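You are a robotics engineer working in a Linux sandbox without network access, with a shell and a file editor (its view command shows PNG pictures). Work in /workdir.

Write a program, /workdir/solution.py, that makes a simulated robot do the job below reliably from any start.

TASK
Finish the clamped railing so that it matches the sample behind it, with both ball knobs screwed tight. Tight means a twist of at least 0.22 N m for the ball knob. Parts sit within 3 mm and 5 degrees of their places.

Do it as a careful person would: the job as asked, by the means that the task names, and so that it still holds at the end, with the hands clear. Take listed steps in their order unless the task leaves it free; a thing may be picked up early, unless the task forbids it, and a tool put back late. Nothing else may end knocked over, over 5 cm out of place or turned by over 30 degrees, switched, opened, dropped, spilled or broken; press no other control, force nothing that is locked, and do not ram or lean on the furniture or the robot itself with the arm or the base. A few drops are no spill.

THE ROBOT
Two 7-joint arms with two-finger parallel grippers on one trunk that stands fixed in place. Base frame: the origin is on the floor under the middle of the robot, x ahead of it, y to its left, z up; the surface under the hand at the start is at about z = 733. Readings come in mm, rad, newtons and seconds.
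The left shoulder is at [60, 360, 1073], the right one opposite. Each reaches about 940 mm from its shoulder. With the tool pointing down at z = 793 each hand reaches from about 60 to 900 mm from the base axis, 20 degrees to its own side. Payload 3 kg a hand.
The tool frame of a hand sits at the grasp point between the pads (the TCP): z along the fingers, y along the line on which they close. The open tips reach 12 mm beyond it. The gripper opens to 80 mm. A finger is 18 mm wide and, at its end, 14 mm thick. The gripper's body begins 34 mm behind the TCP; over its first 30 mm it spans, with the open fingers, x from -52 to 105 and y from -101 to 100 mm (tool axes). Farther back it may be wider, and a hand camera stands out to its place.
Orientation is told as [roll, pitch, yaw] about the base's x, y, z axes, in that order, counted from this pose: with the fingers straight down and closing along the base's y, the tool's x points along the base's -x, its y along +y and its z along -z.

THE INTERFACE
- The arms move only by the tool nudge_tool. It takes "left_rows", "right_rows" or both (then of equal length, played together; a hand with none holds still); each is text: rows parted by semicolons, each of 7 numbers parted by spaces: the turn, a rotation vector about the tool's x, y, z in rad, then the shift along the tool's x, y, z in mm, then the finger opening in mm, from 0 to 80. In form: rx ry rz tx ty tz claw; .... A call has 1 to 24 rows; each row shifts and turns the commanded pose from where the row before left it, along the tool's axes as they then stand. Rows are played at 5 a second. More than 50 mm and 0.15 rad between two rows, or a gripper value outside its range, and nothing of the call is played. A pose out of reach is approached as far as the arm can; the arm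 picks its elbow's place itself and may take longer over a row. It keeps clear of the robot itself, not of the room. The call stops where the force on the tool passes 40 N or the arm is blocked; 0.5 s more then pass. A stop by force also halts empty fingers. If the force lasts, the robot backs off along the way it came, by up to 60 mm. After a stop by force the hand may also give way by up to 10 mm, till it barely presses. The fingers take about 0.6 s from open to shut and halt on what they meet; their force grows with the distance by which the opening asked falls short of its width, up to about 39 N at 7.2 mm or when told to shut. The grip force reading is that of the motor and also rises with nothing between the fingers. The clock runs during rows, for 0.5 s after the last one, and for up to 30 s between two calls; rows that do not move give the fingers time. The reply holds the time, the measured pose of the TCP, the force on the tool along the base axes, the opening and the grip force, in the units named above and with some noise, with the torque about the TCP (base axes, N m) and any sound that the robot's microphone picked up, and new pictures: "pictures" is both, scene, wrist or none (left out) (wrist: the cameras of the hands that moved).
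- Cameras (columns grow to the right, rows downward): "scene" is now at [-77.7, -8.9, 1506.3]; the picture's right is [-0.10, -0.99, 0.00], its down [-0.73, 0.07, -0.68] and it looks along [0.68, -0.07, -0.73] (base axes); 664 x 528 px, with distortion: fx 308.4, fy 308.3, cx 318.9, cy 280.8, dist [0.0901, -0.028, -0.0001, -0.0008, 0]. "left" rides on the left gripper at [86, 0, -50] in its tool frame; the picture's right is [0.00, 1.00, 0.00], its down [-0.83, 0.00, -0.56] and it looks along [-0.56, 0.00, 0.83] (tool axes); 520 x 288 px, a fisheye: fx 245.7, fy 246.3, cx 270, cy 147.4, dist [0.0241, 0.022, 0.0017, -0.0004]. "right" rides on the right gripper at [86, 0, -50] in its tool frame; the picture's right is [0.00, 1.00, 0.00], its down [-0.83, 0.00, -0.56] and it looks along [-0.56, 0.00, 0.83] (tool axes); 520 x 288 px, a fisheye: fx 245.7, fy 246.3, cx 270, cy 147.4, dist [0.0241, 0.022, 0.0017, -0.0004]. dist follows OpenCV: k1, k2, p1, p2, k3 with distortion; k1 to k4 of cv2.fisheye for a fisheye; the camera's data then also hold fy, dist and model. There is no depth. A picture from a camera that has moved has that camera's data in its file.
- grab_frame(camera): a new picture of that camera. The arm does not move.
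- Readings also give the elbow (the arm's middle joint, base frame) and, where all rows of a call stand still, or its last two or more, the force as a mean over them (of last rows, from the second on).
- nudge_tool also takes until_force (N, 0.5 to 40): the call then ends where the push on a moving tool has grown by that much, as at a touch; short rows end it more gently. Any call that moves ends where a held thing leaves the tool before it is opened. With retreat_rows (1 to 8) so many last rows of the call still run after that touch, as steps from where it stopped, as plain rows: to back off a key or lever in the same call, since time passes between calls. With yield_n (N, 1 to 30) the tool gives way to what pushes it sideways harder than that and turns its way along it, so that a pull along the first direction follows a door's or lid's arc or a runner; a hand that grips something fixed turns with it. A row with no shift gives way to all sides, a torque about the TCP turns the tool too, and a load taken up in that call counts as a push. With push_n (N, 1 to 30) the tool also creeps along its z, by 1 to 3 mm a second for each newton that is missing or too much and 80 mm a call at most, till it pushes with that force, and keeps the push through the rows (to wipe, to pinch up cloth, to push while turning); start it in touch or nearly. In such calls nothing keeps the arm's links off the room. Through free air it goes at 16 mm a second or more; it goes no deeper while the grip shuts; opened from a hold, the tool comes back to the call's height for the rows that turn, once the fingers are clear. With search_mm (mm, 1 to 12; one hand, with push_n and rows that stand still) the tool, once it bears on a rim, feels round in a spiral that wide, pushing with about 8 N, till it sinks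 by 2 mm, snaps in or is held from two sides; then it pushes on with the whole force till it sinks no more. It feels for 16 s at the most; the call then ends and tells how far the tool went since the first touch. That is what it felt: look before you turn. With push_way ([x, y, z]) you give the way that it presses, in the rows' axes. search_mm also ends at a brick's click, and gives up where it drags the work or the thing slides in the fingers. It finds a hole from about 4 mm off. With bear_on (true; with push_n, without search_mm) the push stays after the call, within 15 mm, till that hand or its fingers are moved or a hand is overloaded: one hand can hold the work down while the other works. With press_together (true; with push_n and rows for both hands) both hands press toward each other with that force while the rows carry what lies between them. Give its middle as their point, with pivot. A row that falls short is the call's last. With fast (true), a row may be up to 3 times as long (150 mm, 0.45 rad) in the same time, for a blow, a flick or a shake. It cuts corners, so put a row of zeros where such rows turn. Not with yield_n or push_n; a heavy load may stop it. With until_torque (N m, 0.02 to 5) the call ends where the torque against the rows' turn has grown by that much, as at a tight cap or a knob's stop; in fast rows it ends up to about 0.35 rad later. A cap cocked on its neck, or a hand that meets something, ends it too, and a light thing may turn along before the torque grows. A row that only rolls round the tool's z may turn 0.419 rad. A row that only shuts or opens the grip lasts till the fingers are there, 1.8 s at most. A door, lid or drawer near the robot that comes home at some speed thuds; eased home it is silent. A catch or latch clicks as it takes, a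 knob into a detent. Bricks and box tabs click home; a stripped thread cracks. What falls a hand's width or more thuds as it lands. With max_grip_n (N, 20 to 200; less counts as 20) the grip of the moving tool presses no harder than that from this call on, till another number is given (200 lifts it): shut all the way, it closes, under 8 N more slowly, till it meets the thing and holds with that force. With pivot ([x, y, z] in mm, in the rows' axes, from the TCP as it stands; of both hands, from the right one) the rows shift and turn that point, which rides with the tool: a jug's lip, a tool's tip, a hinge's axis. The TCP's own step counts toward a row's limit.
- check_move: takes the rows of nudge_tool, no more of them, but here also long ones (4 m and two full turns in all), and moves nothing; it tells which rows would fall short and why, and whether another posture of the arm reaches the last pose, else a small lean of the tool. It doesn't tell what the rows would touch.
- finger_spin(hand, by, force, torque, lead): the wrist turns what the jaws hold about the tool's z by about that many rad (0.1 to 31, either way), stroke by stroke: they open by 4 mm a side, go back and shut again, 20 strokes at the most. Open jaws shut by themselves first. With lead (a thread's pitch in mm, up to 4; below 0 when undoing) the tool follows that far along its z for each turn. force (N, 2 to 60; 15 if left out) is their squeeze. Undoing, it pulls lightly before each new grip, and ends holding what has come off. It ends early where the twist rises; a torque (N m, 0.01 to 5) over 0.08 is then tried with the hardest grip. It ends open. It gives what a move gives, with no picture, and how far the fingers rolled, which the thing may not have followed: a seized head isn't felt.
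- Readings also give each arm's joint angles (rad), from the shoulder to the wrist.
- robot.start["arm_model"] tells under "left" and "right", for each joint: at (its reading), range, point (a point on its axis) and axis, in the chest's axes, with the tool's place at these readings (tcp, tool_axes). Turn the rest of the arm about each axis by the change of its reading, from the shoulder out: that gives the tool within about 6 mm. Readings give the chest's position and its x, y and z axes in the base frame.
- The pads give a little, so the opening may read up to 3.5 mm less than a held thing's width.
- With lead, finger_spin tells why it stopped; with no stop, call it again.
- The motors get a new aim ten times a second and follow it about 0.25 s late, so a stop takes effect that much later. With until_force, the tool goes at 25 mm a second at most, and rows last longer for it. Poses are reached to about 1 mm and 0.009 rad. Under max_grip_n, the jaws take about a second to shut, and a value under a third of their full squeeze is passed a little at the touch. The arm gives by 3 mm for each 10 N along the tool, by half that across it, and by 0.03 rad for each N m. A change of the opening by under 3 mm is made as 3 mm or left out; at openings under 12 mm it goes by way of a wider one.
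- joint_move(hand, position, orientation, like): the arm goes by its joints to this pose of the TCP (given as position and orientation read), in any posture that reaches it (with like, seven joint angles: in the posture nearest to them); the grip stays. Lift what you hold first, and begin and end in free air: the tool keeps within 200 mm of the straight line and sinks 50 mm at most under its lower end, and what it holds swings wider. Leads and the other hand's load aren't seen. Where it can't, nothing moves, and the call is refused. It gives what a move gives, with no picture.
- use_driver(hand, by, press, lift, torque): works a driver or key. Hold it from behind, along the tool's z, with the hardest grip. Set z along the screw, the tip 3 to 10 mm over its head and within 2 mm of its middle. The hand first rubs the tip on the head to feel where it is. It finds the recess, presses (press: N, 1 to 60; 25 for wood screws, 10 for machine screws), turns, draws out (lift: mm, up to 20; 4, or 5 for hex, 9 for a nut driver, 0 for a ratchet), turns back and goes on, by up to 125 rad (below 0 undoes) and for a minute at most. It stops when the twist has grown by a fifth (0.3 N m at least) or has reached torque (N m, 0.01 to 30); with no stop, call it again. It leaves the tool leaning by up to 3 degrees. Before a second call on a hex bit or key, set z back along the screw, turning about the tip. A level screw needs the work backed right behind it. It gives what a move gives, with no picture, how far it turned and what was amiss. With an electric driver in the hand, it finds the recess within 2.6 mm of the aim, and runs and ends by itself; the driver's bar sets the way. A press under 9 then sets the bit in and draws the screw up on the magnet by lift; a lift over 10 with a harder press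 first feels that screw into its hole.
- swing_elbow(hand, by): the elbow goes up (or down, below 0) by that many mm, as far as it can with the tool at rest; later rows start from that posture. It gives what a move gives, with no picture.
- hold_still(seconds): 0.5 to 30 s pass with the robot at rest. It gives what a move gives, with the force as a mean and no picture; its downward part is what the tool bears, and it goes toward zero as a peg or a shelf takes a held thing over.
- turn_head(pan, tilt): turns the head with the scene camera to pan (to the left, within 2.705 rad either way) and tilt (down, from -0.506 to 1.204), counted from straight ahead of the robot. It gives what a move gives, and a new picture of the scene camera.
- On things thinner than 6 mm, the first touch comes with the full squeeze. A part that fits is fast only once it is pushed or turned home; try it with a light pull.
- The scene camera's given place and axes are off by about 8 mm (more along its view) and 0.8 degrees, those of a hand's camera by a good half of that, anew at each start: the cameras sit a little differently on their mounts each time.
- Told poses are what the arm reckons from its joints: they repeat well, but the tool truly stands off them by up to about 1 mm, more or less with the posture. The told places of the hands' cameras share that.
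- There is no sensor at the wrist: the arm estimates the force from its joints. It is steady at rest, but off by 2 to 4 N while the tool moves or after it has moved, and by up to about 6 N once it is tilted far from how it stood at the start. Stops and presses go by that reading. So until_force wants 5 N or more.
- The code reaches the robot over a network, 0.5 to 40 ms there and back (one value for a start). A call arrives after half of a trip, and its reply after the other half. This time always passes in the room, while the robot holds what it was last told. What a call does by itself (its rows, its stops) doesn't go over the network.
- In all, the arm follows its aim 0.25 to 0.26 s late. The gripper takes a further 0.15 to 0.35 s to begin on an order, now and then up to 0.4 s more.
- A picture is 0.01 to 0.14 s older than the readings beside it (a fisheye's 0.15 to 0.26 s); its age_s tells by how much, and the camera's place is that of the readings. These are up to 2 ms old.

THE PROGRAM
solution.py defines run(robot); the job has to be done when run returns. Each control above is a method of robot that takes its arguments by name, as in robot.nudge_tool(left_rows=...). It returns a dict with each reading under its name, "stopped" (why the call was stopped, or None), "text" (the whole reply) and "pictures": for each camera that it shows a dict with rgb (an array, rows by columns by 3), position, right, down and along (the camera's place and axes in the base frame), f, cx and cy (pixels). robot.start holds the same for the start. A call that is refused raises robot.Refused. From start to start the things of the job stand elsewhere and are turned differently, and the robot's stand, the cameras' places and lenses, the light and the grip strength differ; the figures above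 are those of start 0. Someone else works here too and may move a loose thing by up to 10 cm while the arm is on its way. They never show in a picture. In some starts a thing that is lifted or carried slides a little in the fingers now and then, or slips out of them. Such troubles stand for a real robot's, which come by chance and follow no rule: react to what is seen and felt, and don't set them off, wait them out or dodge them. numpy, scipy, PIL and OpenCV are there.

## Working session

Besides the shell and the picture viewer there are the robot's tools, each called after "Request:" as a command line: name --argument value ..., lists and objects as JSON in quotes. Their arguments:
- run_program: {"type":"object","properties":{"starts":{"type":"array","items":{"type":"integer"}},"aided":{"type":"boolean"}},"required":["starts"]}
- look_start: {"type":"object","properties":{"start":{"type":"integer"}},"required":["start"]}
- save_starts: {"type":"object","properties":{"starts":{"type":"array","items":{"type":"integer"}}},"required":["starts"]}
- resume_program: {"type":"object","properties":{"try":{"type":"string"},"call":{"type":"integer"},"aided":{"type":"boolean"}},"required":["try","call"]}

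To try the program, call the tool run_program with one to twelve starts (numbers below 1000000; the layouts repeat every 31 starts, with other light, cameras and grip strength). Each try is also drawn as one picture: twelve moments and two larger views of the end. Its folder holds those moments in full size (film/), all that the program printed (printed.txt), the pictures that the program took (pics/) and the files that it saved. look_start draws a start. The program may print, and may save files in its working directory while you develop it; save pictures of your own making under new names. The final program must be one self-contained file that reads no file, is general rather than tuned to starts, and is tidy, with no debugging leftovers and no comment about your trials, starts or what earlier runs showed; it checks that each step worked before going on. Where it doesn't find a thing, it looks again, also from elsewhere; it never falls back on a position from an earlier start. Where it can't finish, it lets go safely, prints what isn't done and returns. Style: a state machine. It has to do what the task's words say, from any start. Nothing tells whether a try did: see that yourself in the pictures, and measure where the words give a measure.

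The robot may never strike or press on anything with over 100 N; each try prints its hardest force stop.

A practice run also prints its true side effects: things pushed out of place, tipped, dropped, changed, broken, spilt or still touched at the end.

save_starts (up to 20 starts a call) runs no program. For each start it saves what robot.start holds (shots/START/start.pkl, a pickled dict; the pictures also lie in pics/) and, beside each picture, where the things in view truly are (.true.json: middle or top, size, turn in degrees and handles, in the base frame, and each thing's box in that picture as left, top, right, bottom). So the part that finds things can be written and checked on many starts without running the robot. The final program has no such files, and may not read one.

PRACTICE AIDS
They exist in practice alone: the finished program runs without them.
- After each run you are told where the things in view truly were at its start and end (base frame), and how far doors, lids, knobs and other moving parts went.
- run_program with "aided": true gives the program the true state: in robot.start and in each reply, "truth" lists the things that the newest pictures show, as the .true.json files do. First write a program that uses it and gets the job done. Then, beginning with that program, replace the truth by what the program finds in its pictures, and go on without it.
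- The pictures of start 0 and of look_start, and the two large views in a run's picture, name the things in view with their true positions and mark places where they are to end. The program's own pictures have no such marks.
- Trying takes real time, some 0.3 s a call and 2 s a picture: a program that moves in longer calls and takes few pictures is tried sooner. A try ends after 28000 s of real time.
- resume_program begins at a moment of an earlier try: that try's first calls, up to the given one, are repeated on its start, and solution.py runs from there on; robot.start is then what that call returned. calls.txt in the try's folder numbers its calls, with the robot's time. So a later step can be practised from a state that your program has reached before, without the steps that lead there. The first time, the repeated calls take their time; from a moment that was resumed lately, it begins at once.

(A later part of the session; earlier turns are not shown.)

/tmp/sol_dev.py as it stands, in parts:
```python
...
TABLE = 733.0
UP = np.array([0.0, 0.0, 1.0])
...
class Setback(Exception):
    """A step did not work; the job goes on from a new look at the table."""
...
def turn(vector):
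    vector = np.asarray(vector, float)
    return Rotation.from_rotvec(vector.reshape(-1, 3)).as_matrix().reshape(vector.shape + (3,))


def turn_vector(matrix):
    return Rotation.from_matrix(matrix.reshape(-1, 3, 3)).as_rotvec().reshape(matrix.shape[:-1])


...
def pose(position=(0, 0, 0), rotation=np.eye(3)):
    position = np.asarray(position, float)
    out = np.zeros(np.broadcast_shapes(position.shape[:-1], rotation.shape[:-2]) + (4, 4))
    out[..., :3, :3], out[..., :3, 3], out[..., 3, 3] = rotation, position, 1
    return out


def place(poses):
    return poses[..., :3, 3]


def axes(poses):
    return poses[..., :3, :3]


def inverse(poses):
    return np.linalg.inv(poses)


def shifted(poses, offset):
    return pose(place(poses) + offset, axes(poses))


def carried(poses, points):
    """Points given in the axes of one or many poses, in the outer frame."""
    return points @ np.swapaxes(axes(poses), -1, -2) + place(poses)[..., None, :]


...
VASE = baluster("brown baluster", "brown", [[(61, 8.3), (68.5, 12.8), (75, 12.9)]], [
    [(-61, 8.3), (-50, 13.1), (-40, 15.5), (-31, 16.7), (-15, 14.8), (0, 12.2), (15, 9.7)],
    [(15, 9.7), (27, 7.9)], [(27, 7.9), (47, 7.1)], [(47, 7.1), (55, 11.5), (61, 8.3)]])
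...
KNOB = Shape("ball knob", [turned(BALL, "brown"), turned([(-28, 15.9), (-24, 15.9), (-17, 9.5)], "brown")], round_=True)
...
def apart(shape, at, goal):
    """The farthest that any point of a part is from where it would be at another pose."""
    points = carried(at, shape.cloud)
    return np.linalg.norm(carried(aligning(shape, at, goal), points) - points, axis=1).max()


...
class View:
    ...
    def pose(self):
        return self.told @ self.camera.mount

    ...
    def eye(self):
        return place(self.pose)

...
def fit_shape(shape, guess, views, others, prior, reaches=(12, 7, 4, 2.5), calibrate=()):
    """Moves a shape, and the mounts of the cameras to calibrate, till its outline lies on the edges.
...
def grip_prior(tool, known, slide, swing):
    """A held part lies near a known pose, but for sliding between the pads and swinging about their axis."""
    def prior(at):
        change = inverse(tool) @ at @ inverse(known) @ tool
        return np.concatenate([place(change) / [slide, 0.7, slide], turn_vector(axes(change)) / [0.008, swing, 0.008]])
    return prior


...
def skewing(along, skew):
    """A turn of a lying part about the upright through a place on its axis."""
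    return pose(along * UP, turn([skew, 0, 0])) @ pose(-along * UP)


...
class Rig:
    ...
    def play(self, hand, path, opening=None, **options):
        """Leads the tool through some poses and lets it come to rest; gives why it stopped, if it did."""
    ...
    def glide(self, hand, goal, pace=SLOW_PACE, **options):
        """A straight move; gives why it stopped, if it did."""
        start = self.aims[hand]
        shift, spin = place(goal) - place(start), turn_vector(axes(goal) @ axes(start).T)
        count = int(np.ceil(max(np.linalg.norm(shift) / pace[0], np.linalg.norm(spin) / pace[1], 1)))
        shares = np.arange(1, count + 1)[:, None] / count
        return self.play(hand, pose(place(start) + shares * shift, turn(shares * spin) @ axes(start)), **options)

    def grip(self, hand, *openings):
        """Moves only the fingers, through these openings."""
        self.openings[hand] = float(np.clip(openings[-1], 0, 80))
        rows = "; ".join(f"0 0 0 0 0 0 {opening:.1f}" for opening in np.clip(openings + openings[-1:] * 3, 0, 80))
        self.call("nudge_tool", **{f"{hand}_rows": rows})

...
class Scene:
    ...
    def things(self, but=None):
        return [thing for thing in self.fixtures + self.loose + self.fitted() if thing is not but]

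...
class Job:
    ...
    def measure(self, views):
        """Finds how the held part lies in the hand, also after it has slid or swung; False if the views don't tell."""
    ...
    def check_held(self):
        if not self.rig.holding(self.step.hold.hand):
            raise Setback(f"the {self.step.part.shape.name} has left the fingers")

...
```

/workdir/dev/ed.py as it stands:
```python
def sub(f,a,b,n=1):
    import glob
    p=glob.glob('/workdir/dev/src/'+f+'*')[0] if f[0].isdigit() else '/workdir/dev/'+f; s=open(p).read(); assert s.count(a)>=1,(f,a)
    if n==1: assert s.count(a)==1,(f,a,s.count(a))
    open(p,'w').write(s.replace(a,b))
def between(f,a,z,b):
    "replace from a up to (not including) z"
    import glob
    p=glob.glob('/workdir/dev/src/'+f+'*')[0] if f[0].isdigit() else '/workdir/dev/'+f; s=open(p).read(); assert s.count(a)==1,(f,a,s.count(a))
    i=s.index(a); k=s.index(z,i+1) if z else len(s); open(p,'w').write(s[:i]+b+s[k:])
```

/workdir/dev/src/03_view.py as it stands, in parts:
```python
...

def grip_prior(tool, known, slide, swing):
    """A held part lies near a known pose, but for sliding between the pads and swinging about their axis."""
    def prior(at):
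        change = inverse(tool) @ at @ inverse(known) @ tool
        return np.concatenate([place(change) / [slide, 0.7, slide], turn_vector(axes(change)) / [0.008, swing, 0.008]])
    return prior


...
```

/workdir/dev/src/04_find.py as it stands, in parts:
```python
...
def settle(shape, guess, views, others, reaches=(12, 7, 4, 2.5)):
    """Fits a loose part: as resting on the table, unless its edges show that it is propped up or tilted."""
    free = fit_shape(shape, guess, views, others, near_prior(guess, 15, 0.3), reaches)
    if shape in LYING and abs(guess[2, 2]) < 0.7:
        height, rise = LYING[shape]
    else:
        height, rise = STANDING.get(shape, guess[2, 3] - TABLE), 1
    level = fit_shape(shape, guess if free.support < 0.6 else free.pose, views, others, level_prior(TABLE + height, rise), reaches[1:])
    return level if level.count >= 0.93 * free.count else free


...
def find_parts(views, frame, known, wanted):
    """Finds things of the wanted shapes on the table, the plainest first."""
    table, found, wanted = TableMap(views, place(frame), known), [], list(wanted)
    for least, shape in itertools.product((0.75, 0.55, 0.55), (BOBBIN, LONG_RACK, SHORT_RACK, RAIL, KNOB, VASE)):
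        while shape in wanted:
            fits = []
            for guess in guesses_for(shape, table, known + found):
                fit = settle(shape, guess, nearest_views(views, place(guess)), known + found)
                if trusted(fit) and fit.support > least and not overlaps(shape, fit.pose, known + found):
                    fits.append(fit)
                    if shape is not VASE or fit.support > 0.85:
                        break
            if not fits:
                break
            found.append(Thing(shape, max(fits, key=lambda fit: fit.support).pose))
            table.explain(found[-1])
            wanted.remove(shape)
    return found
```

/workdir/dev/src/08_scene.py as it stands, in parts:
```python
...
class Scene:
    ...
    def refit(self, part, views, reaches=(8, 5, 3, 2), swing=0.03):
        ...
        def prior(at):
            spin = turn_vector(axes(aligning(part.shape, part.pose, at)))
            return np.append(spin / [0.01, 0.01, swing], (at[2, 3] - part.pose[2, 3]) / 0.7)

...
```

```bash
cd /workdir/dev/src; cat 09* 10*
```

```text
# ---------------------------------------------------------------- what to do next

@dataclass
class Step:
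    """A hold on a part and what for: to fit it into a seat, to shove it, or else to lay it aside."""
    part: Thing
    hold: Hold
    seat: Seat = None
    stroke: np.ndarray = None
    shift: np.ndarray = None


def approach_stops(tool):
    """Where the tool pauses on its way down to a pose: high over it, just clear of the part, and there."""
    near = shifted(tool, 30 * way_out(tool))
    return [shifted(near, 65 * UP), near, tool]


class Tactics:
    """Offers next steps, the most useful first."""

    def __init__(self, scene, planner):
        self.scene, self.planner = scene, planner

    def later_terrain(self, part, seats):
        """The terrain, without one part, once some seats are filled."""
        return self.scene.terrain(part, [Thing(s.shape, self.scene.frame @ s.local) for s in seats if not s.part])

    def finished_terrain(self, part):
        return self.later_terrain(part, [seat for seat in self.scene.seats if seat.stage == 0])

    def fits(self, part, seat):
        """The holds with which a part goes into a seat when its turn has come."""
        terrain = self.later_terrain(part, [other for other in self.scene.seats if other.stage < seat.stage])
        return self.planner.holds(seat.shape, self.scene.frame @ seat.local, terrain, fitting_grips(seat))

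    def next_fits(self, part):
        """The best few holds that take a part into any empty seat of its shape, scored by the worst seat."""
        seats = [seat for seat in self.scene.seats if seat.shape is part.shape and not seat.part]
        tables = [{(fit.hand, fit.grip): fit for fit in self.fits(part, seat)} for seat in seats]
        fits = [replace(fit, score=min(table[key].score if key in table else -3 for table in tables))
                for key, fit in tables[0].items() if part.shape not in PRESSES or abs(fit.grip.pitch) < 0.9]
        return sorted(fits, key=lambda fit: -fit.score)[:6]

    def lying_on(self, part):
        """The balusters that are propped up on a part."""
        propped = [other for other in self.scene.loose if other is not part and rolls(other)
                   and other.pose[2, 3] > max(part.pose[2, 3], TABLE + 16) + 4]
        return [other for other in propped if Terrain([other]).room(carried(part.pose, part.shape.skin)) < 2.5]

    def in_the_way(self, part):
        """The loose parts beside a part, and beside the shoves and the hold that would be best without them."""
        bare, places = Terrain(self.scene.fixtures + self.scene.fitted()), part.pose[None]
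        if rolls(part) and best_score(self.planner.all_picks(part, bare)) <= FAIR:
            shoving = Shoving(self.planner, part, bare)
            places = shoving.moved(next(shoving.paths(-np.inf), np.zeros((1, 2))))
        holds = self.planner.all_picks(Thing(part.shape, places[-1]), bare)[:1]
        cloud = np.concatenate([*footprint(part.shape, places)] + [carried(h.tool, hand_cloud(h.opening)) for h in holds])
        return [other for other in self.scene.loose if other is not part and Terrain([other]).room(cloud) < 35]

    def hemmed_in(self, part):
        """Whether a part has no fair hold at all, or would lose it once the balusters stand."""
        later = best_score(self.planner.picks(part, self.finished_terrain(part)))
        if later > GOOD:
            return False
        now = best_score(self.planner.picks(part, self.scene.terrain(part)))
        return later < now - 0.2 or rolls(part)

    def direct(self, part, seat, least):
        """Steps that take a part to a seat in one grip."""
        fits = {(fit.hand, fit.grip): fit.score for fit in self.fits(part, seat)}
        picks = self.planner.holds(part.shape, part.pose, self.scene.terrain(part), fitting_grips(seat))
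        scores = [(pick.score + fits[pick.hand, pick.grip], pick) for pick in picks
                  if min(pick.score, fits.get((pick.hand, pick.grip), -np.inf) + 1) > least]
        return [(score, Step(part, pick, seat)) for score, pick in scores]

    def aside(self, part, picks):
        """Steps that lay a part where it is easy to fit from."""
        pairs = self.planner.way_stations(part, picks, self.next_fits(part), self.scene.frame, self.finished_terrain(part))
        return [Step(part, hold) for hold in {id(hold): hold for hold, _ in pairs}.values()]

    def freeing(self, part):
        """Steps that get a part out of where it lies: by a grip, by shoving it, or by clearing its neighbours."""
        for other in self.lying_on(part):
            yield from self.freeing(other)
        terrain = self.scene.terrain(part)
        picks = self.planner.all_picks(part, terrain)
        score = best_score(picks)
        if score > FAIR:
            yield from self.aside(part, picks)
        if rolls(part):
            yield from (Step(part, hold, None, *ways) for hold, *ways in Shoving(self.planner, part, terrain).first_strokes(score + 0.4))
        for other in self.in_the_way(part):
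            yield from self.aside(other, self.planner.picks(other, self.scene.terrain(other)))
        if score <= FAIR:
            yield from self.aside(part, picks)

    def steps(self):
        seats = self.scene.open_seats()
        due = [part for part in self.scene.loose if any(seat.shape is part.shape for seat in seats)]
        if seats[0].stage == 0:
            hemmed = [part for part in self.scene.loose if self.hemmed_in(part)]
            for part in sorted(hemmed, key=lambda part: -best_score(self.planner.picks(part, self.scene.terrain(part)))):
                yield from self.freeing(part)
        for shape in dict.fromkeys(seat.shape for seat in seats):
            parts = [part for part in due if part.shape is shape]
            for least in (GOOD - 0.3, -np.inf):
                for seat in (seat for seat in seats if seat.shape is shape):
                    options = [option for part in parts if not self.lying_on(part) for option in self.direct(part, seat, least)]
                    yield from (step for _, step in sorted(options, key=lambda option: -option[0])[:6])
                for part in parts:
                    if least == -np.inf or not (upright(part.pose) or part.laid):
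                        yield from self.freeing(part)
# ---------------------------------------------------------------- the job, as a state machine

class Job:
    """Each state does a step, checks it and returns the next state; a Setback leads to recover."""
    MOST_SETBACKS, MOST_STEPS, MOST_VAIN_SURVEYS = 30, 70, 3
    HOVER, PRESS_DEPTH = 12.0, 2.5
    PECKS = np.array([(0, 0), (0, 0), (3.5, 0), (-3.5, 0), (0, 3.5), (0, -3.5)])
    TIGHT_TWIST, THREAD_PITCH = 0.35, 1.25

    def __init__(self, robot):
        self.rig = Rig(robot)
        self.scene, self.planner = Scene(self.rig), Planner(self.rig.arms)
        self.tactics = Tactics(self.scene, self.planner)
        self.step = self.held = self.helper = None
        self.setbacks = self.steps_taken = self.vain_surveys = 0

    # ------------------------------------------------------------ looking

    def study(self):
        """Finds the frame, calibrates the cameras on it, reads the sample and finds the parts."""
        self.scene.park()
        self.scene.locate()
        views = self.scene.table_views(close_ups=True)
        self.scene.calibrate(views)
        self.scene.read_pattern(views)
        self.scene.take_stock(views)
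        return self.survey if self.scene.missing() else self.choose

    def survey(self):
        """Looks over the table again, and from other distances as long as a part is missing."""
        self.scene.park()
        views = []
        for distance in (330, 240, 440):
            views += self.scene.table_views(distance=distance)
            self.scene.take_stock(views)
            if not self.scene.missing():
                break
        return self.choose

    def choose(self):
        scene, rig = self.scene, self.rig
        scene.park()
        self.step = self.helper = None
        self.steps_taken += 1
        if self.steps_taken > self.MOST_STEPS:
            return self.give_up
        view = rig.look("scene")
        if not self.vain_surveys and any(scene.gone(thing, [view]) for thing in scene.loose + scene.fitted()):
            self.vain_surveys += 1
            return self.survey
        for seat in scene.seats:
            if seat.shape is KNOB and seat.part and not seat.tight:
                return self.return_to_knob
        if not scene.open_seats():
            return self.finish
        terrain = scene.terrain()
        for step in self.tactics.steps():
            if self.feasible(step, terrain):
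                self.step, self.vain_surveys = step, 0
                return self.pick if step.stroke is None else self.shove
        self.vain_surveys += 1
        return self.survey if self.vain_surveys <= self.MOST_VAIN_SURVEYS else self.give_up

    def feasible(self, step, terrain):
        stops = approach_stops(step.hold.tool)
        if step.stroke is not None:
            stops += [*shifted(step.hold.tool, step.stroke), shifted(step.hold.tool, step.stroke[-1] + 93 * UP)]
        return self.rig.reaches(step.hold.hand, stops, terrain, opening=step.hold.opening)

    # ------------------------------------------------------------ taking hold

    def home_in(self):
        """Brings the hand to just over its hold, correcting it by two pictures; gives the hold's tool pose."""
        scene, rig, part, hold = self.scene, self.rig, self.step.part, self.step.hold
        hand, tool, planned = hold.hand, hold.tool, part.pose
        if not rig.travel(hand, approach_stops(tool)[0], scene.terrain(), opening=hold.opening):
            raise Setback(f"there is no way to the {part.shape.name}")
        views = []
        for options in ({"until_force": 15}, {}):
            views.append(rig.look(hand))
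            near_by = [other for other in scene.loose if np.linalg.norm(place(other.pose) - place(tool)) < 250]
            if not scene.refit(part, views) or any(scene.gone(other, views[-1:]) for other in near_by):
                raise Setback(f"the {part.shape.name}, or a thing beside it, is no longer where it was")
            if apart(part.shape, part.pose, planned) > 8:
                return None
            tool = aligning(part.shape, planned, part.pose) @ hold.tool
            if rig.glide(hand, approach_stops(tool)[1], **options):
                raise Setback(f"the hand met something over the {part.shape.name}")
        return tool

    def pick(self):
        rig, part, hold = self.rig, self.step.part, self.step.hold
        hand, tool = hold.hand, self.home_in()
        if tool is None:
            return self.choose
        self.planner.failed.append(tool)
        if rig.glide(hand, tool, until_force=10) and rig.miss(hand, tool) > 4:
            raise Setback(f"the fingers met something beside the {part.shape.name}")
        rig.grip(hand, *np.arange(hold.opening, hold.grip.width, -5), 0)
        if not rig.holding(hand):
            raise Setback(f"the fingers shut beside the {part.shape.name}")
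        self.scene.loose.remove(part)
        self.held = inverse(hold.tool) @ hold.part_pose
        high, near, _ = approach_stops(rig.aims[hand])
        stopped = rig.glide(hand, near, until_force=20) or rig.glide(hand, high)
        if stopped:
            raise Setback(f"the {part.shape.name} did not come up: {stopped}")
        self.measure([rig.look(hand)])
        self.planner.failed.pop()
        return self.carry

    def shove(self):
        """Presses on a baluster with shut fingertips and moves them: it slides lengthwise and rolls crosswise."""
        scene, rig, step, part = self.scene, self.rig, self.step, self.step.part
        hand, tool = step.hold.hand, self.home_in()
        if tool is None:
            return self.choose
        self.planner.failed.append(tool)
        rig.glide(hand, shifted(tool, 5 * UP), until_force=15)
        if not rig.glide(hand, shifted(tool, -7 * UP), (1.5, 0.05), until_force=8) or rig.miss(hand, tool) > 5:
            raise Setback(f"the fingertips did not find the top of the {part.shape.name}")
        start = shifted(rig.aims[hand], -self.PRESS_DEPTH * UP)
        course = rig.arms[hand].course(shifted(start, np.vstack([np.zeros(3), step.stroke])))
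        rig.play(hand, [start, *rig.arms[hand].poses(steps_along(course, 4, 0.05))], until_force=20)
        share = np.linalg.norm((place(rig.aims[hand]) - place(start))[:2]) / np.linalg.norm(step.stroke[-1])
        rig.glide(hand, shifted(rig.aims[hand], 8 * UP), (2, 0.05))
        rig.glide(hand, shifted(rig.aims[hand], 85 * UP), until_force=20)
        before, views = part.pose, [rig.look(hand)]
        for lag in (0.9, 0.5, 0):
            part.pose = shifted(before, lag * share * step.shift)
            if scene.refit(part, views, (14, 8, 5, 3, 2), 0.2):
                if apart(part.shape, part.pose, before) > 3:
                    self.planner.failed.pop()
                return self.choose
        raise Setback(f"the {part.shape.name} did not follow the fingertips")

    def measure(self, views):
        """Finds how the held part lies in the hand, also after it has slid or swung; False if the views don't tell."""
        part, hand = self.step.part, self.step.hold.hand
        self.check_held()
        tool, others = views[0].told @ inverse(self.rig.mounts[hand]), self.scene.things()

        def fitted(swing, slide):
            guess = tool @ pose(rotation=turn([0, swing, 0])) @ self.held @ pose(slide * np.eye(3)[2 * part.shape.round])
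            prior = grip_prior(tool, guess, 1.5, 0.015 if part.shape is KNOB else 0.05)
            return fit_shape(part.shape, guess, views, others, prior, (8, 5, 3, 2))

        best = fitted(0, 0)
        for slide, swing in itertools.product((0, -10, 10), (0, -0.2, 0.2, -0.45, 0.45, -0.8, 0.8, -1.2, 1.2, -1.6, 1.6)):
            if best.support < 0.72 and (swing or slide):
                fit = fitted(swing, slide)
                best = fit if fit.support > max(0.6, best.support + 0.1) and fit.count > 1.2 * best.count else best
        if best.support > 0.55:
            self.held = inverse(tool) @ best.pose
        part.pose = tool @ self.held
        return best.support > 0.55

    def check_held(self):
        if not self.rig.holding(self.step.hold.hand):
            raise Setback(f"the {self.step.part.shape.name} has left the fingers")

    # ------------------------------------------------------------ putting down

    def grip_in_use(self):
        width = self.rig.width(self.step.hold.hand) + 1
        return replace(self.step.hold.grip, tool=inverse(self.held), width=width, merit=0)

    def carry(self):
        """Takes the part over its seat; if it has none or cannot get there, over a free spot of the table."""
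        rig, step, terrain = self.rig, self.step, self.scene.terrain()
        hand, shape, grip = step.hold.hand, step.part.shape, self.grip_in_use()
        load = carried(self.held, shape.cloud)

        def goes_to(goal, lift, tries):
            for hold in self.planner.holds(shape, goal, terrain, [grip], [hand], tries):
                over = shifted(hold.tool, lift * UP)
                if rig.reaches(hand, [over, hold.tool], terrain, load):
                    step.hold = replace(hold, grip=step.hold.grip)
                    return rig.travel(hand, over, terrain, load)
            return False

        if step.seat and goes_to(self.scene.frame @ step.seat.local, step.seat.entry + self.HOVER, 12):
            return self.fit
        step.seat = None
        stations = self.planner.way_stations(step.part, [replace(step.hold, grip=grip)], self.tactics.next_fits(step.part),
                                             self.scene.frame, self.tactics.finished_terrain(step.part))
        for _, spot in stations:
            if goes_to(spot, 30, 2):
                return self.lay_down
        raise Setback(f"there is no place for the {shape.name}")

    def straighten(self, goal, lift):
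        """Moves the hand so that the part hangs lift mm over a pose; gives how far it was off."""
        rig, part, hand = self.rig, self.step.part, self.step.hold.hand
        over = shifted(goal, lift * UP)
        change, off = aligning(part.shape, part.pose, over), apart(part.shape, part.pose, over)
        aim = change @ rig.aims[hand]
        if not self.scene.terrain().room(carried(shifted(aim, -lift * UP), BODY_CLOUD)):
            raise Setback(f"the {part.shape.name} lies too far askew in the fingers")
        if off > 0.5 and rig.glide(hand, aim):
            raise Setback(f"the {part.shape.name} met something")
        part.pose = rig.tool(hand) @ self.held
        return off

    def lower(self, height, force):
        """Lowers the part till it bears; gives how far it then is over a height."""
        rig, part, hand = self.rig, self.step.part, self.step.hold.hand
        rig.glide(hand, shifted(rig.aims[hand], (height - 3 - part.pose[2, 3]) * UP), (5, 0.05), until_force=force)
        self.check_held()
        part.pose = rig.tool(hand) @ self.held
        return part.pose[2, 3] - height

    def let_go(self):
        rig, hand = self.rig, self.step.hold.hand
        rig.grip(hand, rig.width(hand) + 4, max(self.step.hold.opening, rig.width(hand) + 7))
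        self.held = None
        high, near, _ = approach_stops(rig.aims[hand])
        if rig.glide(hand, near, until_force=15) or rig.glide(hand, high):
            raise Setback("the hand caught on something as it left")

    def lay_down(self):
        scene, rig, part, hold = self.scene, self.rig, self.step.part, self.step.hold
        self.measure([rig.look(hold.hand)])
        self.straighten(hold.part_pose, 30)
        if self.lower(hold.part_pose[2, 3], 8) > 12:
            raise Setback(f"something is in the way under the {part.shape.name}")
        self.let_go()
        part.pose, part.laid = hold.part_pose, True
        scene.loose.append(part)
        if not scene.refit(part, [rig.look(hold.hand)]):
            raise Setback(f"the {part.shape.name} did not stay where it was laid")
        return self.choose

    # ------------------------------------------------------------ fitting

    def close_views(self):
        """Pictures of the part in work by the working hand and, where it finds a place to look from, the other."""
        scene, rig, part, hand = self.scene, self.rig, self.step.part, self.step.hold.hand
        views, tool = [rig.look(hand)], rig.tool(hand)
        if self.helper:
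            views.append(rig.look(self.helper))
        elif view := scene.side_view(other_hand(hand), part, hand_boxes(tool, 40), tool[:3, 1]):
            self.helper = other_hand(hand)
            views.append(view)
        return scene.anchor(views, None if part in scene.fitted() else part)

    def fit(self):
        """Lines the part up over its seat by sight and lowers it; tries again, and beside, if it stays high."""
        rig, part, seat, hand = self.rig, self.step.part, self.step.seat, self.step.hold.hand
        lift, across = seat.entry + self.HOVER, unit(rig.aims[hand][:3, 1] * [1, 1, 0])
        for peck in self.PECKS @ np.array([np.cross(across, UP), across]):
            goal = shifted(self.step.hold.part_pose, peck)
            for _ in range(3):
                part.pose = rig.tool(hand) @ self.held
                seen = self.measure(self.close_views())
                if self.straighten(goal, lift) < 5 or not seen:
                    break
            above = self.lower(goal[2, 3], 15 if part.shape is RAIL else 10)
            if part.shape is KNOB and 8.5 < above < 15:
                rig.play(hand, [], push_n=10, search_mm=5)
                above += (rig.tool(hand) @ self.held)[2, 3] - part.pose[2, 3]
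            if above < (9 if part.shape is KNOB else 3):
                return self.screw if part.shape is KNOB else self.release
            rig.glide(hand, shifted(rig.aims[hand], (lift - above) * UP), until_force=20)
        raise Setback(f"the {part.shape.name} does not go into its place")

    def confirm(self):
        """Checks by sight that the part sits in its seat."""
        part = self.step.part
        fit = fit_shape(part.shape, part.pose, self.close_views(), self.scene.things(part), near_prior(part.pose, 2, 0.02), (8, 5, 3, 2))
        if fit.support < 0.55 or apart(part.shape, fit.pose, part.pose) > 4:
            raise Setback(f"the {part.shape.name} does not sit in its place")

    def release(self):
        part, seat = self.step.part, self.step.seat
        self.let_go()
        seat.part, part.pose = part, self.scene.frame @ seat.local
        self.confirm()
        return self.choose

    def screw(self):
        """Turns the knob down its stud till the twist has twice reached the mark."""
        rig, part, seat, hand = self.rig, self.step.part, self.step.seat, self.step.hold.hand
        seat.part, part.pose, self.held = part, self.scene.frame @ seat.local, None
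        marks = 0
        for _ in range(10):
            reply = rig.call("finger_spin", hand=hand, by=14, force=15, torque=self.TIGHT_TWIST, lead=self.THREAD_PITCH)
            rig.settle_aim(hand, rig.tool(hand))
            rig.openings[hand] = rig.width(hand)
            marks = marks + 1 if "torque asked" in (reply["stopped"] or "") else 0
            if marks == 2:
                break
        self.let_go()
        self.confirm()
        if marks < 2:
            raise Setback("the ball knob does not come tight")
        seat.tight = True
        return self.choose

    def return_to_knob(self):
        """Takes a hand back to a knob that is on its stud but not known to be tight."""
        scene, rig = self.scene, self.rig
        seat = next(seat for seat in scene.seats if seat.shape is KNOB and seat.part and not seat.tight)
        for hold in self.planner.holds(KNOB, seat.part.pose, scene.terrain(seat.part), fitting_grips(seat)):
            if rig.reaches(hold.hand, approach_stops(hold.tool), scene.terrain()):
                self.step = Step(seat.part, hold, seat)
                high, _, tool = approach_stops(hold.tool)
                rig.travel(hold.hand, high, scene.terrain(), opening=hold.opening)
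                if rig.glide(hold.hand, tool, until_force=10):
                    raise Setback("the fingers met something beside the ball knob")
                return self.screw
        raise Setback("there is no way back to the ball knob")

    # ------------------------------------------------------------ ending

    def finish(self):
        print("The railing is finished and both ball knobs are tight.")
        return None

    def recover(self, setback):
        print(f"Setback: {setback}.")
        self.setbacks += 1
        if not self.scene.seats:
            return self.study if self.setbacks < 3 else self.give_up
        return self.back_off

    def back_off(self):
        """Puts down what the hand still holds, opens it and lifts it clear."""
        rig, step = self.rig, self.step
        if step:
            hand = step.hold.hand
            rig.grip(hand, rig.openings[hand])
            if self.held is not None and rig.holding(hand):
                step.part.troubles += 1
                if step.part.troubles <= 3:
                    rig.glide(hand, shifted(rig.aims[hand], 40 * UP), until_force=20)
                    if self.helper:
                        rig.park(self.helper, self.scene.terrain())
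                    step.seat = self.helper = None
                    self.measure([rig.look(hand)])
                    return self.carry if step.part.troubles == 1 else self.set_free
                rig.glide(hand, shifted(rig.aims[hand], -400 * UP), until_force=8)
            self.step = self.held = None
            rig.grip(hand, max(rig.width(hand) + 10, 30))
            high, near, _ = approach_stops(rig.aims[hand])
            rig.glide(hand, near, until_force=20) or rig.glide(hand, high, until_force=20)
        return self.survey if self.setbacks < self.MOST_SETBACKS else self.give_up

    def set_free(self):
        """Lowers a part that hangs badly onto a free spot of the table, as it hangs."""
        rig, part, hand, terrain = self.rig, self.step.part, self.step.hold.hand, self.scene.terrain()
        load, start = carried(self.held, part.shape.cloud), rig.aims[hand]
        lowest = carried(start, np.concatenate([load, hand_cloud(80)]))[:, 2].min()
        spots, room = self.planner.free_spots(part.shape, part.shape in PRESSES, self.scene.frame, terrain)
        shifts = np.unique(place(spots[room == room.max(initial=0)]), axis=0) - place(start @ self.held)
        shifts[:, 2] = TABLE + 4 - lowest
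        for shift in sorted(shifts, key=np.linalg.norm)[:40]:
            over, down = shifted(start, shift + 60 * UP), shifted(start, shift)
            if terrain.room(carried(down, np.concatenate([load, hand_cloud(80)]))) and rig.reaches(hand, [over, down], terrain, load):
                rig.travel(hand, over, terrain, load)
                rig.glide(hand, shifted(down, -7 * UP), (5, 0.05), until_force=8)
                self.let_go()
                return self.survey
        raise Setback(f"there is no free spot for the {part.shape.name}")

    def give_up(self):
        seats = self.scene.seats
        left = [f"a {seat.shape.name} is not in its place" for seat in seats if not seat.part]
        left += ["a ball knob is not tight" for seat in seats if seat.shape is KNOB and seat.part and not seat.tight]
        print("Not done: " + ("; ".join(left) if seats else "the frame and the sample were not made out") + ".")
        try:
            self.scene.park()
        except Setback as setback:
            print(f"The hands are not both clear: {setback}.")
        return None


def run(robot):
    job = Job(robot)
    state = job.study
    while state:
        try:
            state = state()
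        except Setback as setback:
            state = job.recover(setback)
```

```bash
pkill -f t18.py; cd /workdir/dev; cp -r src /tmp/src_v5; cat ed.py; cat t18.py; cat S.py; cat tail_log.py; cat lg.sh sb.sh
```

```text
def sub(f,a,b,n=1):
    import glob
    p=glob.glob('/workdir/dev/src/'+f+'*')[0] if f[0].isdigit() else '/workdir/dev/'+f; s=open(p).read(); assert s.count(a)>=1,(f,a)
    if n==1: assert s.count(a)==1,(f,a,s.count(a))
    open(p,'w').write(s.replace(a,b))
def between(f,a,z,b):
    "replace from a up to (not including) z"
    import glob
    p=glob.glob('/workdir/dev/src/'+f+'*')[0] if f[0].isdigit() else '/workdir/dev/'+f; s=open(p).read(); assert s.count(a)==1,(f,a,s.count(a))
    i=s.index(a); k=s.index(z,i+1) if z else len(s); open(p,'w').write(s[:i]+b+s[k:])
# offline dry run of the whole plan (no physics)
from S import *
def dry(s):
    j=offline_job(s); sc,rig=j.scene,j.rig; out=[]; hist=[]; nm={VASE:'VASE',BOBBIN:'BOBBIN',KNOB:'KNOB',RAIL:'RAIL'}; t0=time.time()
    def travel(hand,goal,terrain,load=None,opening=None):
        p=rig.route(hand,goal,terrain,load,opening)
        if p is None: return False
        teleport(j,hand,goal,rig.arms[hand].follow(rig.joints(hand),p)[-1]); return True
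    rig.travel=travel
    for it in range(35):
        for h in HANDS: teleport(j,h,rig.rest_pose(h)); rig.readings[h+'_gripper_width']=80
        if not sc.open_seats(): out.append('DONE'); break
        hist.append([(nm[t.shape],t.pose,t.laid) for t in sc.loose]); pickle.dump(hist,open(f'/tmp/hist{s}.pkl','wb'))
        T=sc.terrain(); step=next((st for st in j.tactics.steps() if j.feasible(st,T)),None)
        if step is None: out.append('STUCK'); break
        j.step=step; h=step.hold; tag=step.part.shape.name[:2]+gs(h)
        if step.stroke is not None: step.part.pose=shifted(step.part.pose,step.shift); out.append(f'SHOVE{step.shift[:2].round()}'+tag); continue
        travel(h.hand,approach_stops(h.tool)[0],T); sc.loose.remove(step.part); j.held=inverse(h.tool)@h.part_pose; rig.readings[h.hand+'_gripper_width']=h.grip.width-1
        want=step.seat
        try: n=j.carry().__name__
        except Setback as e: out.append(tag+'!!'+str(e)); break
        if n=='fit': step.seat.part=step.part; step.part.pose=sc.frame@step.seat.local; out.append((tag if h.score<1 or step.hold.score<0.5 else tag[:3])+(f'>{step.hold.score:.1f}' if step.hold.score<0.5 else '>'))
        else: step.part.pose=step.hold.part_pose; step.part.laid=True; sc.loose.append(step.part); out.append((tag if h.score<1 else tag[:3])+('_NOSEAT' if want else '_'))
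    print(s,' '.join(out),f'{time.time()-t0:.0f}s',flush=True)
for s in map(int,sys.argv[1:]): dry(s)
import sys,pickle,json,time,glob; sys.path.insert(0,'/workdir/dev')
import build
import os
open(f'/tmp/sol_dev{os.getpid()}','w').write(build.source()); os.replace(f'/tmp/sol_dev{os.getpid()}','/tmp/sol_dev.py'); sys.dont_write_bytecode=True; sys.path.insert(0,'/tmp')
from sol_dev import *
import sol_dev
np.set_printoptions(suppress=True,linewidth=200,precision=2)
NOBOX=solids([])
def overlay(view,items,boxes=(),sc=3,crop=None,reach=2.5):
    im=np.clip(view.rgb*150,0,255); im=(255*(im/255)**0.75).astype(np.uint8)[...,::-1]
    im=cv2.resize(im,None,fx=sc,fy=sc,interpolation=cv2.INTER_CUBIC); allp=[]
    for shape,at in items:
        e=find_edges(view,shape,at,boxes,reach)
        if not len(e.points): continue
        px=view.project(carried(at,e.points))[0]; allp.append(px)
        for p,t,w,d in zip(px,e.targets,e.weights,e.due):
            cv2.circle(im,tuple(((p+.5)*sc).astype(int)),1,(0,255,0) if w>.3 else (0,0,255) if d else (255,128,0),-1)
            if w>.3: cv2.line(im,tuple(((p+.5)*sc).astype(int)),tuple(((t+.5)*sc).astype(int)),(0,255,255),1)
    if crop is not None and allp:
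        p=np.concatenate(allp); a=np.maximum(p.min(0)-crop,0)*sc; b=(p.max(0)+crop)*sc; im=im[int(a[1]):int(b[1]),int(a[0]):int(b[0])]
    return im[::-1,::-1].copy() if view.fisheye else im
def sheet(ims,path='/workdir/dev/a.png',W=1900):
    rows=[];cur=[];w=0
    for i in ims:
        if cur and w+i.shape[1]>W: rows.append(cur);cur=[];w=0
        cur.append(i); w+=i.shape[1]+4
    rows.append(cur); out=[]
    for r in rows:
        H=max(i.shape[0] for i in r); x=np.hstack([cv2.copyMakeBorder(i,0,H-i.shape[0]+4,0,4,0) for i in r]); out.append(x)
    Wm=max(o.shape[1] for o in out); cv2.imwrite(path,np.vstack([cv2.copyMakeBorder(o,0,0,0,Wm-o.shape[1],0) for o in out]))
def true_thing(t):
    n=t['name']; c=np.array(t['centre'],float); yaw=np.radians(t['yaw']); tilt=np.radians(t['tilt'])
    if n=='top rail': return Thing(RAIL,pose(c,yawed(yaw)))
    R=yawed(yaw)@turn([tilt,0,0])
    if n.startswith('ball'): return Thing(KNOB,pose(c+4*R[:,2],R))
    return Thing(VASE if n.startswith('brown') else BOBBIN,pose(c,R))
def start(s): return pickle.load(open(f'/workdir/shots/{s}/start.pkl','rb'))
def arms_of(st):
    chest=pose(st['chest position'],np.array(st['chest axes']).T)
    return {h:Arm(st['arm_model'][h],chest) for h in HANDS}
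def truth(s):
    d={}
    for c in('scene','left','right'):
        for t in json.load(open(f'/workdir/shots/{s}/pics/000_{c}.true.json'))['things']: d[tuple(t['centre'])]=t
    ts=list(d.values()); te=sorted([x['centre'] for x in ts if x['name'].startswith('teal')])
    x0,y0=te[0][0]+30,te[0][1]+310
    F=pose([x0,y0,769],yawed(np.pi/2))
    parts=[true_thing(t) for t in ts if t['name'].split()[0] in('brown','teal','top','ball')]
    fixed=[Thing(FRAME,F),Thing(LONG_RACK,pose([x0,y0+310,743])),Thing(SHORT_RACK,pose([x0+5,y0-310,743])),Thing(SAMPLE,pose([x0+260,y0,827],yawed(np.pi/2)))]
    return F,parts,fixed
def load_views(s):
    f=sorted(glob.glob(f'/workdir/runs/*_start{s}/views.pkl'))[-1]; d=pickle.load(open(f,'rb'))
    class R: start=d['start']
    rig=Rig(R); out=[]
    for t,n,p,b,r in d['views']: rig.readings.update(r); out.append((t,n,rig.view(n,p),r))
    return rig,out
def found(s):
    return [Thing(getattr(sol_dev,n),p) for n,p in pickle.load(open(f'/tmp/found{s}.pkl','rb'))]
def gs(h): return f"{h.hand[0]}({h.grip.along},{np.degrees(h.grip.pitch):.0f},t{np.degrees(np.arcsin(h.tool[2,1])):.0f}{',k%.0f'%np.degrees(h.grip.skew) if h.grip.skew else ''})o{h.opening:.0f}s{h.score:.1f}"
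def with_sample(th):
    sm=[t for t in th if t.shape is SAMPLE]
    if sm and not any(t.shape is VASE and np.linalg.norm(place(t.pose)-place(sm[0].pose))<200 and upright(t.pose) and t.pose[2,3]>880 for t in th):
        th=th+[Thing(sh,sm[0].pose@pose([x,0,75])) for x,sh in zip(SLOT_X,[VASE,BOBBIN,VASE,BOBBIN,VASE])]
    return th
def things_of(b):
    if isinstance(b,list): return [Thing(getattr(sol_dev,n),p) for n,p in b]
    P,H=b; out=[]; i=0
    while i<len(H):
        if np.allclose(H[i],VASE.halves[0],atol=.3):
            sh=VASE if H[i+2,2]>25 else BOBBIN; n=8 if sh is VASE else 9
        else:
            sh=next(sh for sh in(FRAME,SAMPLE,KNOB,RAIL,LONG_RACK,SHORT_RACK) if len(H)-i>=len(sh.halves) and np.allclose(H[i:i+len(sh.halves)],sh.halves,atol=1)); n=len(sh.halves)
        out.append(Thing(sh,P[i]@inverse(sh.middles[0]))); i+=n
    return with_sample(out)
class Dump:
    def __init__(s,run):
        f=sorted(glob.glob(f'/workdir/runs/*{run}/dump.pkl'))[-1]; s.d=pickle.load(open(f,'rb')); s.cams={}
        for n,(w,o) in s.d['cams'].items(): c=s.cams[n]=Camera(np.ones(6),w); c.adjust(o)
    def view(s,k):
        n,p,png,told,b=s.d['views'][k]; return View(dict(p,rgb=cv2.imdecode(png,1)),told,s.cams[n],b)
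    def fit(s,k):
        n,g,p,vs,b=s.d['fits'][k]; b=things_of(b); return getattr(sol_dev,n),g,p,[s.view(i) for i in vs],b
    def show(s,*ks,sc=1.8,crop=None,guess=False):
        ims=[]
        for k in ks:
            sh,g,p,vs,b=s.fit(k); ims+=[overlay(v,[(sh,g if guess else p)],b,sc=sc,crop=crop) for v in vs]
        sheet(ims)
    def job(s,k):
        n,c,F,fx,lo,se,r=s.d['states'][k]; j=Job(type('R',(),{'start':s.d['start']})); j.rig.readings.update(r); j.rig.aims={h:j.rig.tool(h) for h in HANDS}
        sc=j.scene; sc.frame=F; sc.surveyed=True; sc.fixtures=with_sample([Thing(getattr(sol_dev,n),p) for n,p in fx]); sc.loose=[Thing(getattr(sol_dev,n),p,l) for n,p,l in lo]
        sc.seats=railing_seats([(VASE,True),(BOBBIN,True)]*2+[(VASE,True)])
        for seat,(f,t) in zip(sc.seats,se): seat.part=Thing(seat.shape,F@seat.local) if f else None; seat.tight=t
        return j
def offline_job(s):
    j=Job(type('R',(),{'start':start(s)})); th=found(s); sc=j.scene; sc.frame=th[0].pose; sc.surveyed=True
    sc.fixtures=[t for t in th if t.shape in(FRAME,SAMPLE,LONG_RACK,SHORT_RACK)]; sc.loose=[t for t in th if t not in sc.fixtures]; sc.fixtures=with_sample(sc.fixtures)
    sc.seats=railing_seats([(VASE,True),(BOBBIN,True)]*2+[(VASE,True)]); return j
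def teleport(j,h,tool,q=None):
    r=j.rig; q=r.arms[h].solve(tool[None])[0][0] if q is None else q
    r.readings.update({h+'_position':place(tool),h+'_orientation':Rotation.from_matrix(axes(tool)@TOOL_DOWN).as_euler('xyz'),h+'_joint angles':q}); r.aims[h]=tool
import pickle as _pk, time as _tm
np.set_printoptions(suppress=True,linewidth=200,precision=1)
_LOG=[]; _V=[]; _J={}
_init=Rig.__init__
def _init2(self,robot): _J['start']=robot.start; _init(self,robot)
Rig.__init__=_init2
def _log(*a):
    t=_J['job'].rig.readings.get('time_s',0) if 'job' in _J else 0
    with open('log.txt','a') as f: f.write(f"[{t:.0f}s c{_J.get('calls',0)}] "+' '.join(str(x) for x in a)+'\n')
def _gs(h): return f"{h.hand[0]}({h.grip.along},{np.degrees(h.grip.pitch):.0f},t{np.degrees(np.arcsin(h.tool[2,1])):.0f}{',k%.0f'%np.degrees(h.grip.skew) if h.grip.skew else ''})o{h.opening:.0f}s{h.score:.1f}"
_NAMES={FRAME:'FRAME',SAMPLE:'SAMPLE',VASE:'VASE',BOBBIN:'BOBBIN',KNOB:'KNOB',RAIL:'RAIL',LONG_RACK:'LONG_RACK',SHORT_RACK:'SHORT_RACK'}
_call=Rig.call
def _call2(self,control,**a):
    _J['calls']=_J.get('calls',0)+1
    r=_call(self,control,**a)
    if r.get('stopped') or control=='finger_spin' or r.get('sound') or r.get('sounds'):
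        h=a.get('hand') or ('left' if 'left_rows' in a else 'right')
        _log('   ',control,h,{k:v for k,v in a.items() if 'rows' not in k and k!='hand'},'->',r.get('stopped'),np.array(r[h+'_position']),'F',np.array(r[h+'_contact_force']),'w',r[h+'_gripper_width'],r.get('fingers rolled',''),r.get('sound',''),r.get('sounds',''))
    return r
Rig.call=_call2
_view=Rig.view
def _view2(self,name,picture):
    v=_view(self,name,picture); v.index=len(_V)
    _V.append((name,{k:x for k,x in picture.items() if k!='rgb'},cv2.imencode('.png',np.asarray(picture['rgb']))[1],v.told,v.robot_boxes)); return v
Rig.view=_view2
_FITS=[]
_fit=fit_shape
def fit_shape(shape,guess,views,boxes,prior,*a,**k):
    f=_fit(shape,guess,views,boxes,prior,*a,**k)
    import sys; who=sys._getframe(1).f_code.co_name
    if who in('refit','fitted','confirm','anchor','calibrate'):
        _FITS.append((_NAMES[shape],guess,f.pose,[v.index for v in views],[(_NAMES[t.shape],t.pose) for t in boxes]))
        _log(f'      fit#{len(_FITS)-1}',who,_NAMES[shape],[v.index for v in views],f'sup {f.support:.2f} n {f.count} err {f.error:.1f} moved',place(f.pose)-place(guess),f'{apart(shape,f.pose,guess):.1f}')
    return f
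_gone=Scene.gone
def _gone2(self,thing,views):
    g=_gone(self,thing,views)
    if g: _FITS.append((_NAMES[thing.shape],thing.pose,thing.pose,[v.index for v in views],[(_NAMES[t.shape],t.pose) for t in self.things(thing)])); _log(f'      GONE fit#{len(_FITS)-1}',thing.shape.name,place(thing.pose),[v.index for v in views])
    return g
Scene.gone=_gone2
_glide=Rig.glide
def _glide2(self,hand,goal,*a,**k):
    import sys; r=_glide(self,hand,goal,*a,**k)
    if sys._getframe(1).f_code.co_name=='shove': _log('      glide',place(goal),'at',place(self.tool(hand)),'F',self.force(hand))
    return r
Rig.glide=_glide2
_lower=Job.lower
def _lower2(self,*a):
    r=_lower(self,*a); _log('    lower ->',round(r,1)); return r
Job.lower=_lower2
def run(robot):
    job,first=restore(robot) if 'restore' in globals() else (Job(robot),'study')
    _J['job']=job; state=getattr(job,first); states=[]
    try:
        while state:
            n=state.__name__; st=job.step; t0=_tm.process_time()
            _log(n.upper(),*((st.part.shape.name,place(st.part.pose),_gs(st.hold),'seat' if st.seat else '',(st.stroke[-1],st.shift) if st.stroke is not None else '') if st and n in('pick','shove','fit','lay_down') else ()))
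            sc=job.scene; states.append((n,_J.get('calls',0),sc.frame,[(_NAMES[t.shape],t.pose) for t in sc.fixtures],[(_NAMES[t.shape],t.pose,t.laid) for t in sc.loose],[(s.part is not None,s.tight) for s in sc.seats],{k:x for k,x in job.rig.readings.items() if k not in('pictures','text')}))
            try: state=state()
            except Setback as e: _log('SETBACK',e); state=job.recover(e)
            if _tm.process_time()-t0>15: _log(f'    cpu {_tm.process_time()-t0:.0f}')
    finally:
        _pk.dump({'views':_V,'fits':_FITS,'states':states,'cams':{n:(c.white,c.offset) for n,c in job.rig.cameras.items()},'start':dict(job.rig.readings,**_J['start'])},open('dump.pkl','wb'))
# lg.sh run fromcall tocall
awk -v a=$2 -v b=$3 '{match($0,/c[0-9]+\]/); c=substr($0,RSTART+1,RLENGTH-2)+0; if($0~/ fitted /){if(c==last)next; last=c}; if(c>=a&&c<=b)print}' /workdir/runs/$1/log.txt | grep -v ' anchor ' | sed 's/stopped in row//; s/the force on the tool.*got/FORCE/; s/; the commanded pose is now the measured one//; s/   */ /g; s/nudge_tool //; s/it sank and bears again, or is held from two sides/SANK/; s/ (left hand)//; s/ (right hand)//' | cut -c1-${4:-170}
# sb.sh run lines-before : context of each setback
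grep -B${2:-4} SETBACK /workdir/runs/$1/log.txt | sed 's/stopped in row//; s/the force on the tool.*got/FORCE/; s/; the commanded pose is now the measured one//; s/   */ /g' | cut -c1-${3:-150}
```

```bash
cd /workdir/dev; cat > /tmp/e1.py <<'EOF'
import sys; sys.path.insert(0,'/workdir/dev')
from ed import *
sub('03','''def grip_prior(tool, known, slide, swing):
    """A held part lies near a known pose, but for sliding between the pads and swinging about their axis."""
    def prior(at):
        change = inverse(tool) @ at @ inverse(known) @ tool
        return np.concatenate([place(change) / [slide, 0.7, slide], turn_vector(axes(change)) / [0.008, swing, 0.008]])
    return prior
''','''def grip_prior(tool, known, shift, twist):
    """A held part lies near a known pose, by so many mm along and rad about the tool's axes."""
    def prior(at):
        change = inverse(tool) @ at @ inverse(known) @ tool
        return np.concatenate([place(change) / shift, turn_vector(axes(change)) / twist])
    return prior
''')
sub('04','''    return level if level.count >= 0.93 * free.count else free
''','''    sunk = carried(free.pose, shape.cloud)[:, 2].min() < TABLE - 2.5
    return level if sunk or level.count >= 0.93 * free.count else free
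''')
sub('04','''                    if shape is not VASE or fit.support > 0.85:''','''                    if shape not in (VASE, KNOB) or fit.support > 0.85:''')
sub('08','(at[2, 3] - part.pose[2, 3]) / 0.7)','(at[2, 3] - part.pose[2, 3]) / 0.3)')
between('10','    def measure(self, views):','    def check_held','''    def measure(self, views):
        """Finds how the held part lies in the hand, also after it has slid or swung; False if the views don't tell."""
        part, hold = self.step.part, self.step.hold
        self.check_held()
        tool, others = views[0].told @ inverse(self.rig.mounts[hold.hand]), self.scene.things()
        ball, skew = part.shape is KNOB, hold.grip.skew
        shift, twist = [1.5, 0.7, 0.3 if ball else 1.5], [0.008, 0.015 if ball else 0.05, 0.1 if skew else 0.008]

        def fitted(slide, swing, roll):
            guess = tool @ pose(rotation=turn([0, swing, roll])) @ self.held @ pose(slide * np.eye(3)[2 * part.shape.round])
            return fit_shape(part.shape, guess, views, others, grip_prior(tool, guess, shift, twist), (8, 5, 3, 2))

        best = fitted(0, 0, 0)
        slips = [(0, 0, share * skew) for share in (-0.5, 0.5, -1, 1) if skew] + ([] if ball else self.SLIPS)
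        for slip in slips:
            if best.support < 0.72:
                fit = fitted(*slip)
                best = fit if fit.support > max(0.6, best.support + 0.1) and fit.count > 1.2 * best.count else best
        seen = best.support > 0.55 and not (ball and apart(KNOB, best.pose, tool @ self.held) > 4)
        if seen:
            self.held = inverse(tool) @ best.pose
        part.pose = tool @ self.held
        return seen

''')
sub('10','''    TIGHT_TWIST, THREAD_PITCH''','''    SLIPS = [(slide, swing, 0) for slide in (0, -10, 10) for swing in (0, -0.2, 0.2, -0.45, 0.45, -0.8, 0.8, -1.2, 1.2, -1.6, 1.6)][1:]
    TIGHT_TWIST, THREAD_PITCH''')
sub('10','''        self.held = inverse(hold.tool) @ hold.part_pose
''','''        self.held = inverse(hold.tool) @ hold.part_pose @ skewing(hold.grip.along, hold.grip.skew)
''')
sub('10','''            if part.shape is KNOB and 8.5 < above < 15:
                rig.play(hand, [], push_n=10, search_mm=5)
                above += (rig.tool(hand) @ self.held)[2, 3] - part.pose[2, 3]
            if above < (9 if part.shape is KNOB else 3):
                return self.screw if part.shape is KNOB else self.release
            rig.glide(hand, shifted(rig.aims[hand], (lift - above) * UP), until_force=20)
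        raise Setback(f"the {part.shape.name} does not go into its place")
''','''            if part.shape is KNOB and self.on_stud(above):
                return self.screw
            if part.shape is not KNOB and above < 5.5:
                return self.release
            self.rise(hand, goal[2, 3] + lift - (rig.tool(hand) @ self.held)[2, 3])
        raise Setback(f"the {part.shape.name} does not go into its place")

    def on_stud(self, above):
        """Whether the knob has sunk onto the start of its thread; where it bears on the stud's rim, it feels for it."""
        rig, hand = self.rig, self.step.hold.hand
        if not 9 <= above < 17:
            return 3 < above < 9
        before = place(rig.tool(hand))[2]
        felt = rig.play(hand, [], push_n=10, search_mm=5)
        self.check_held()
        return "sank" in (felt or "") and 2 < above - before + place(rig.tool(hand))[2] < 11.5

    def rise(self, hand, height):
        """Lifts a hand gently; as the force reading jumps when a load comes off, one stop does not end it."""
        goal = shifted(self.rig.aims[hand], height * UP)
        if all(self.rig.glide(hand, goal, until_force=20) for _ in range(3)):
            raise Setback(f"the {hand} hand is caught")
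''')
sub('10','''            marks = marks + 1 if "torque asked" in (reply["stopped"] or "") else 0
            if marks == 2:
                break
''','''            why = reply["stopped"] or ""
            marks = marks + 1 if "torque asked" in why else 0
            if marks == 2 or "nothing" in why:
                break
''')
sub('10','''        rig.glide(hand, shifted(rig.aims[hand], 85 * UP), until_force=20)
''','''        self.rise(hand, 85)
''')
EOF
python3 /tmp/e1.py; grep -h -o "finger_spin.*-> [^[]*" /workdir/runs/02[01]*/log.txt | sed 's/.*-> //' | sed 's/[0-9.]\+/N/g' | sort | uniq -c; grep -h "search_mm" /workdir/runs/0*/log.txt | sed 's/.*-> //' | cut -c1-220 | sed 's/[0-9.-]\+/N/g' | sort | uniq -c | sort -rn | head -20
```

```text
     46 None 
      1 the grip shut on nothing 
      9 the jaws are shut, and hold nothing 
     43 the twist at the wrist rose to the torque asked for 
      2 stopped in row N (right hand): it sank and bears again, or is held from two sides; the commanded pose is now the measured one [N  N N] F [N  N  N] w N   
      2 stopped in row N (left hand): it sank and bears again, or is held from two sides; the commanded pose is now the measured one [N N N] F [N  N  N] w N   
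      2 stopped in row N (left hand): it sank and bears again, or is held from two sides; the commanded pose is now the measured one [N N N ] F [N  N  N] w N   
      1 stopped in row N (right hand): it sank and bears again, or is held from two sides; the commanded pose is now the measured one [N  N  N] F [N N N] w N   
      1 stopped in row N (right hand): it sank and bears again, or is held from two sides; the commanded pose is now the measured one [ N N  N] F [N N N] w N   
      1 stopped in row N (left hand): it sank and bears again, or is held from two sides; the commanded pose is now the measured one [N N N] F [N N N] w N   
      1 stopped in row N (left hand): it sank and bears again, or is held from two sides; the commanded pose is now the measured one [N N N] F [N N  N ] w N   
      1 stopped in row N (left hand): it sank and bears again, or is held from two sides; the commanded pose is now the measured one [N N N] F [ N N  N] w N   
      1 stopped in row N (left hand): it sank and bears again, or is held from two sides; the commanded pose is now the measured one [N N  N] F [N  N  N] w N   
      1 stopped in row N (left hand): it sank and bears again, or is held from two sides; the commanded pose is now the measured one [N N  N] F [N  N  N ] w N   
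      1 stopped in row N (left hand): it sank and bears again, or is held from two sides; the commanded pose is now the measured one [N N  N] F [N  N   N] w N   
```

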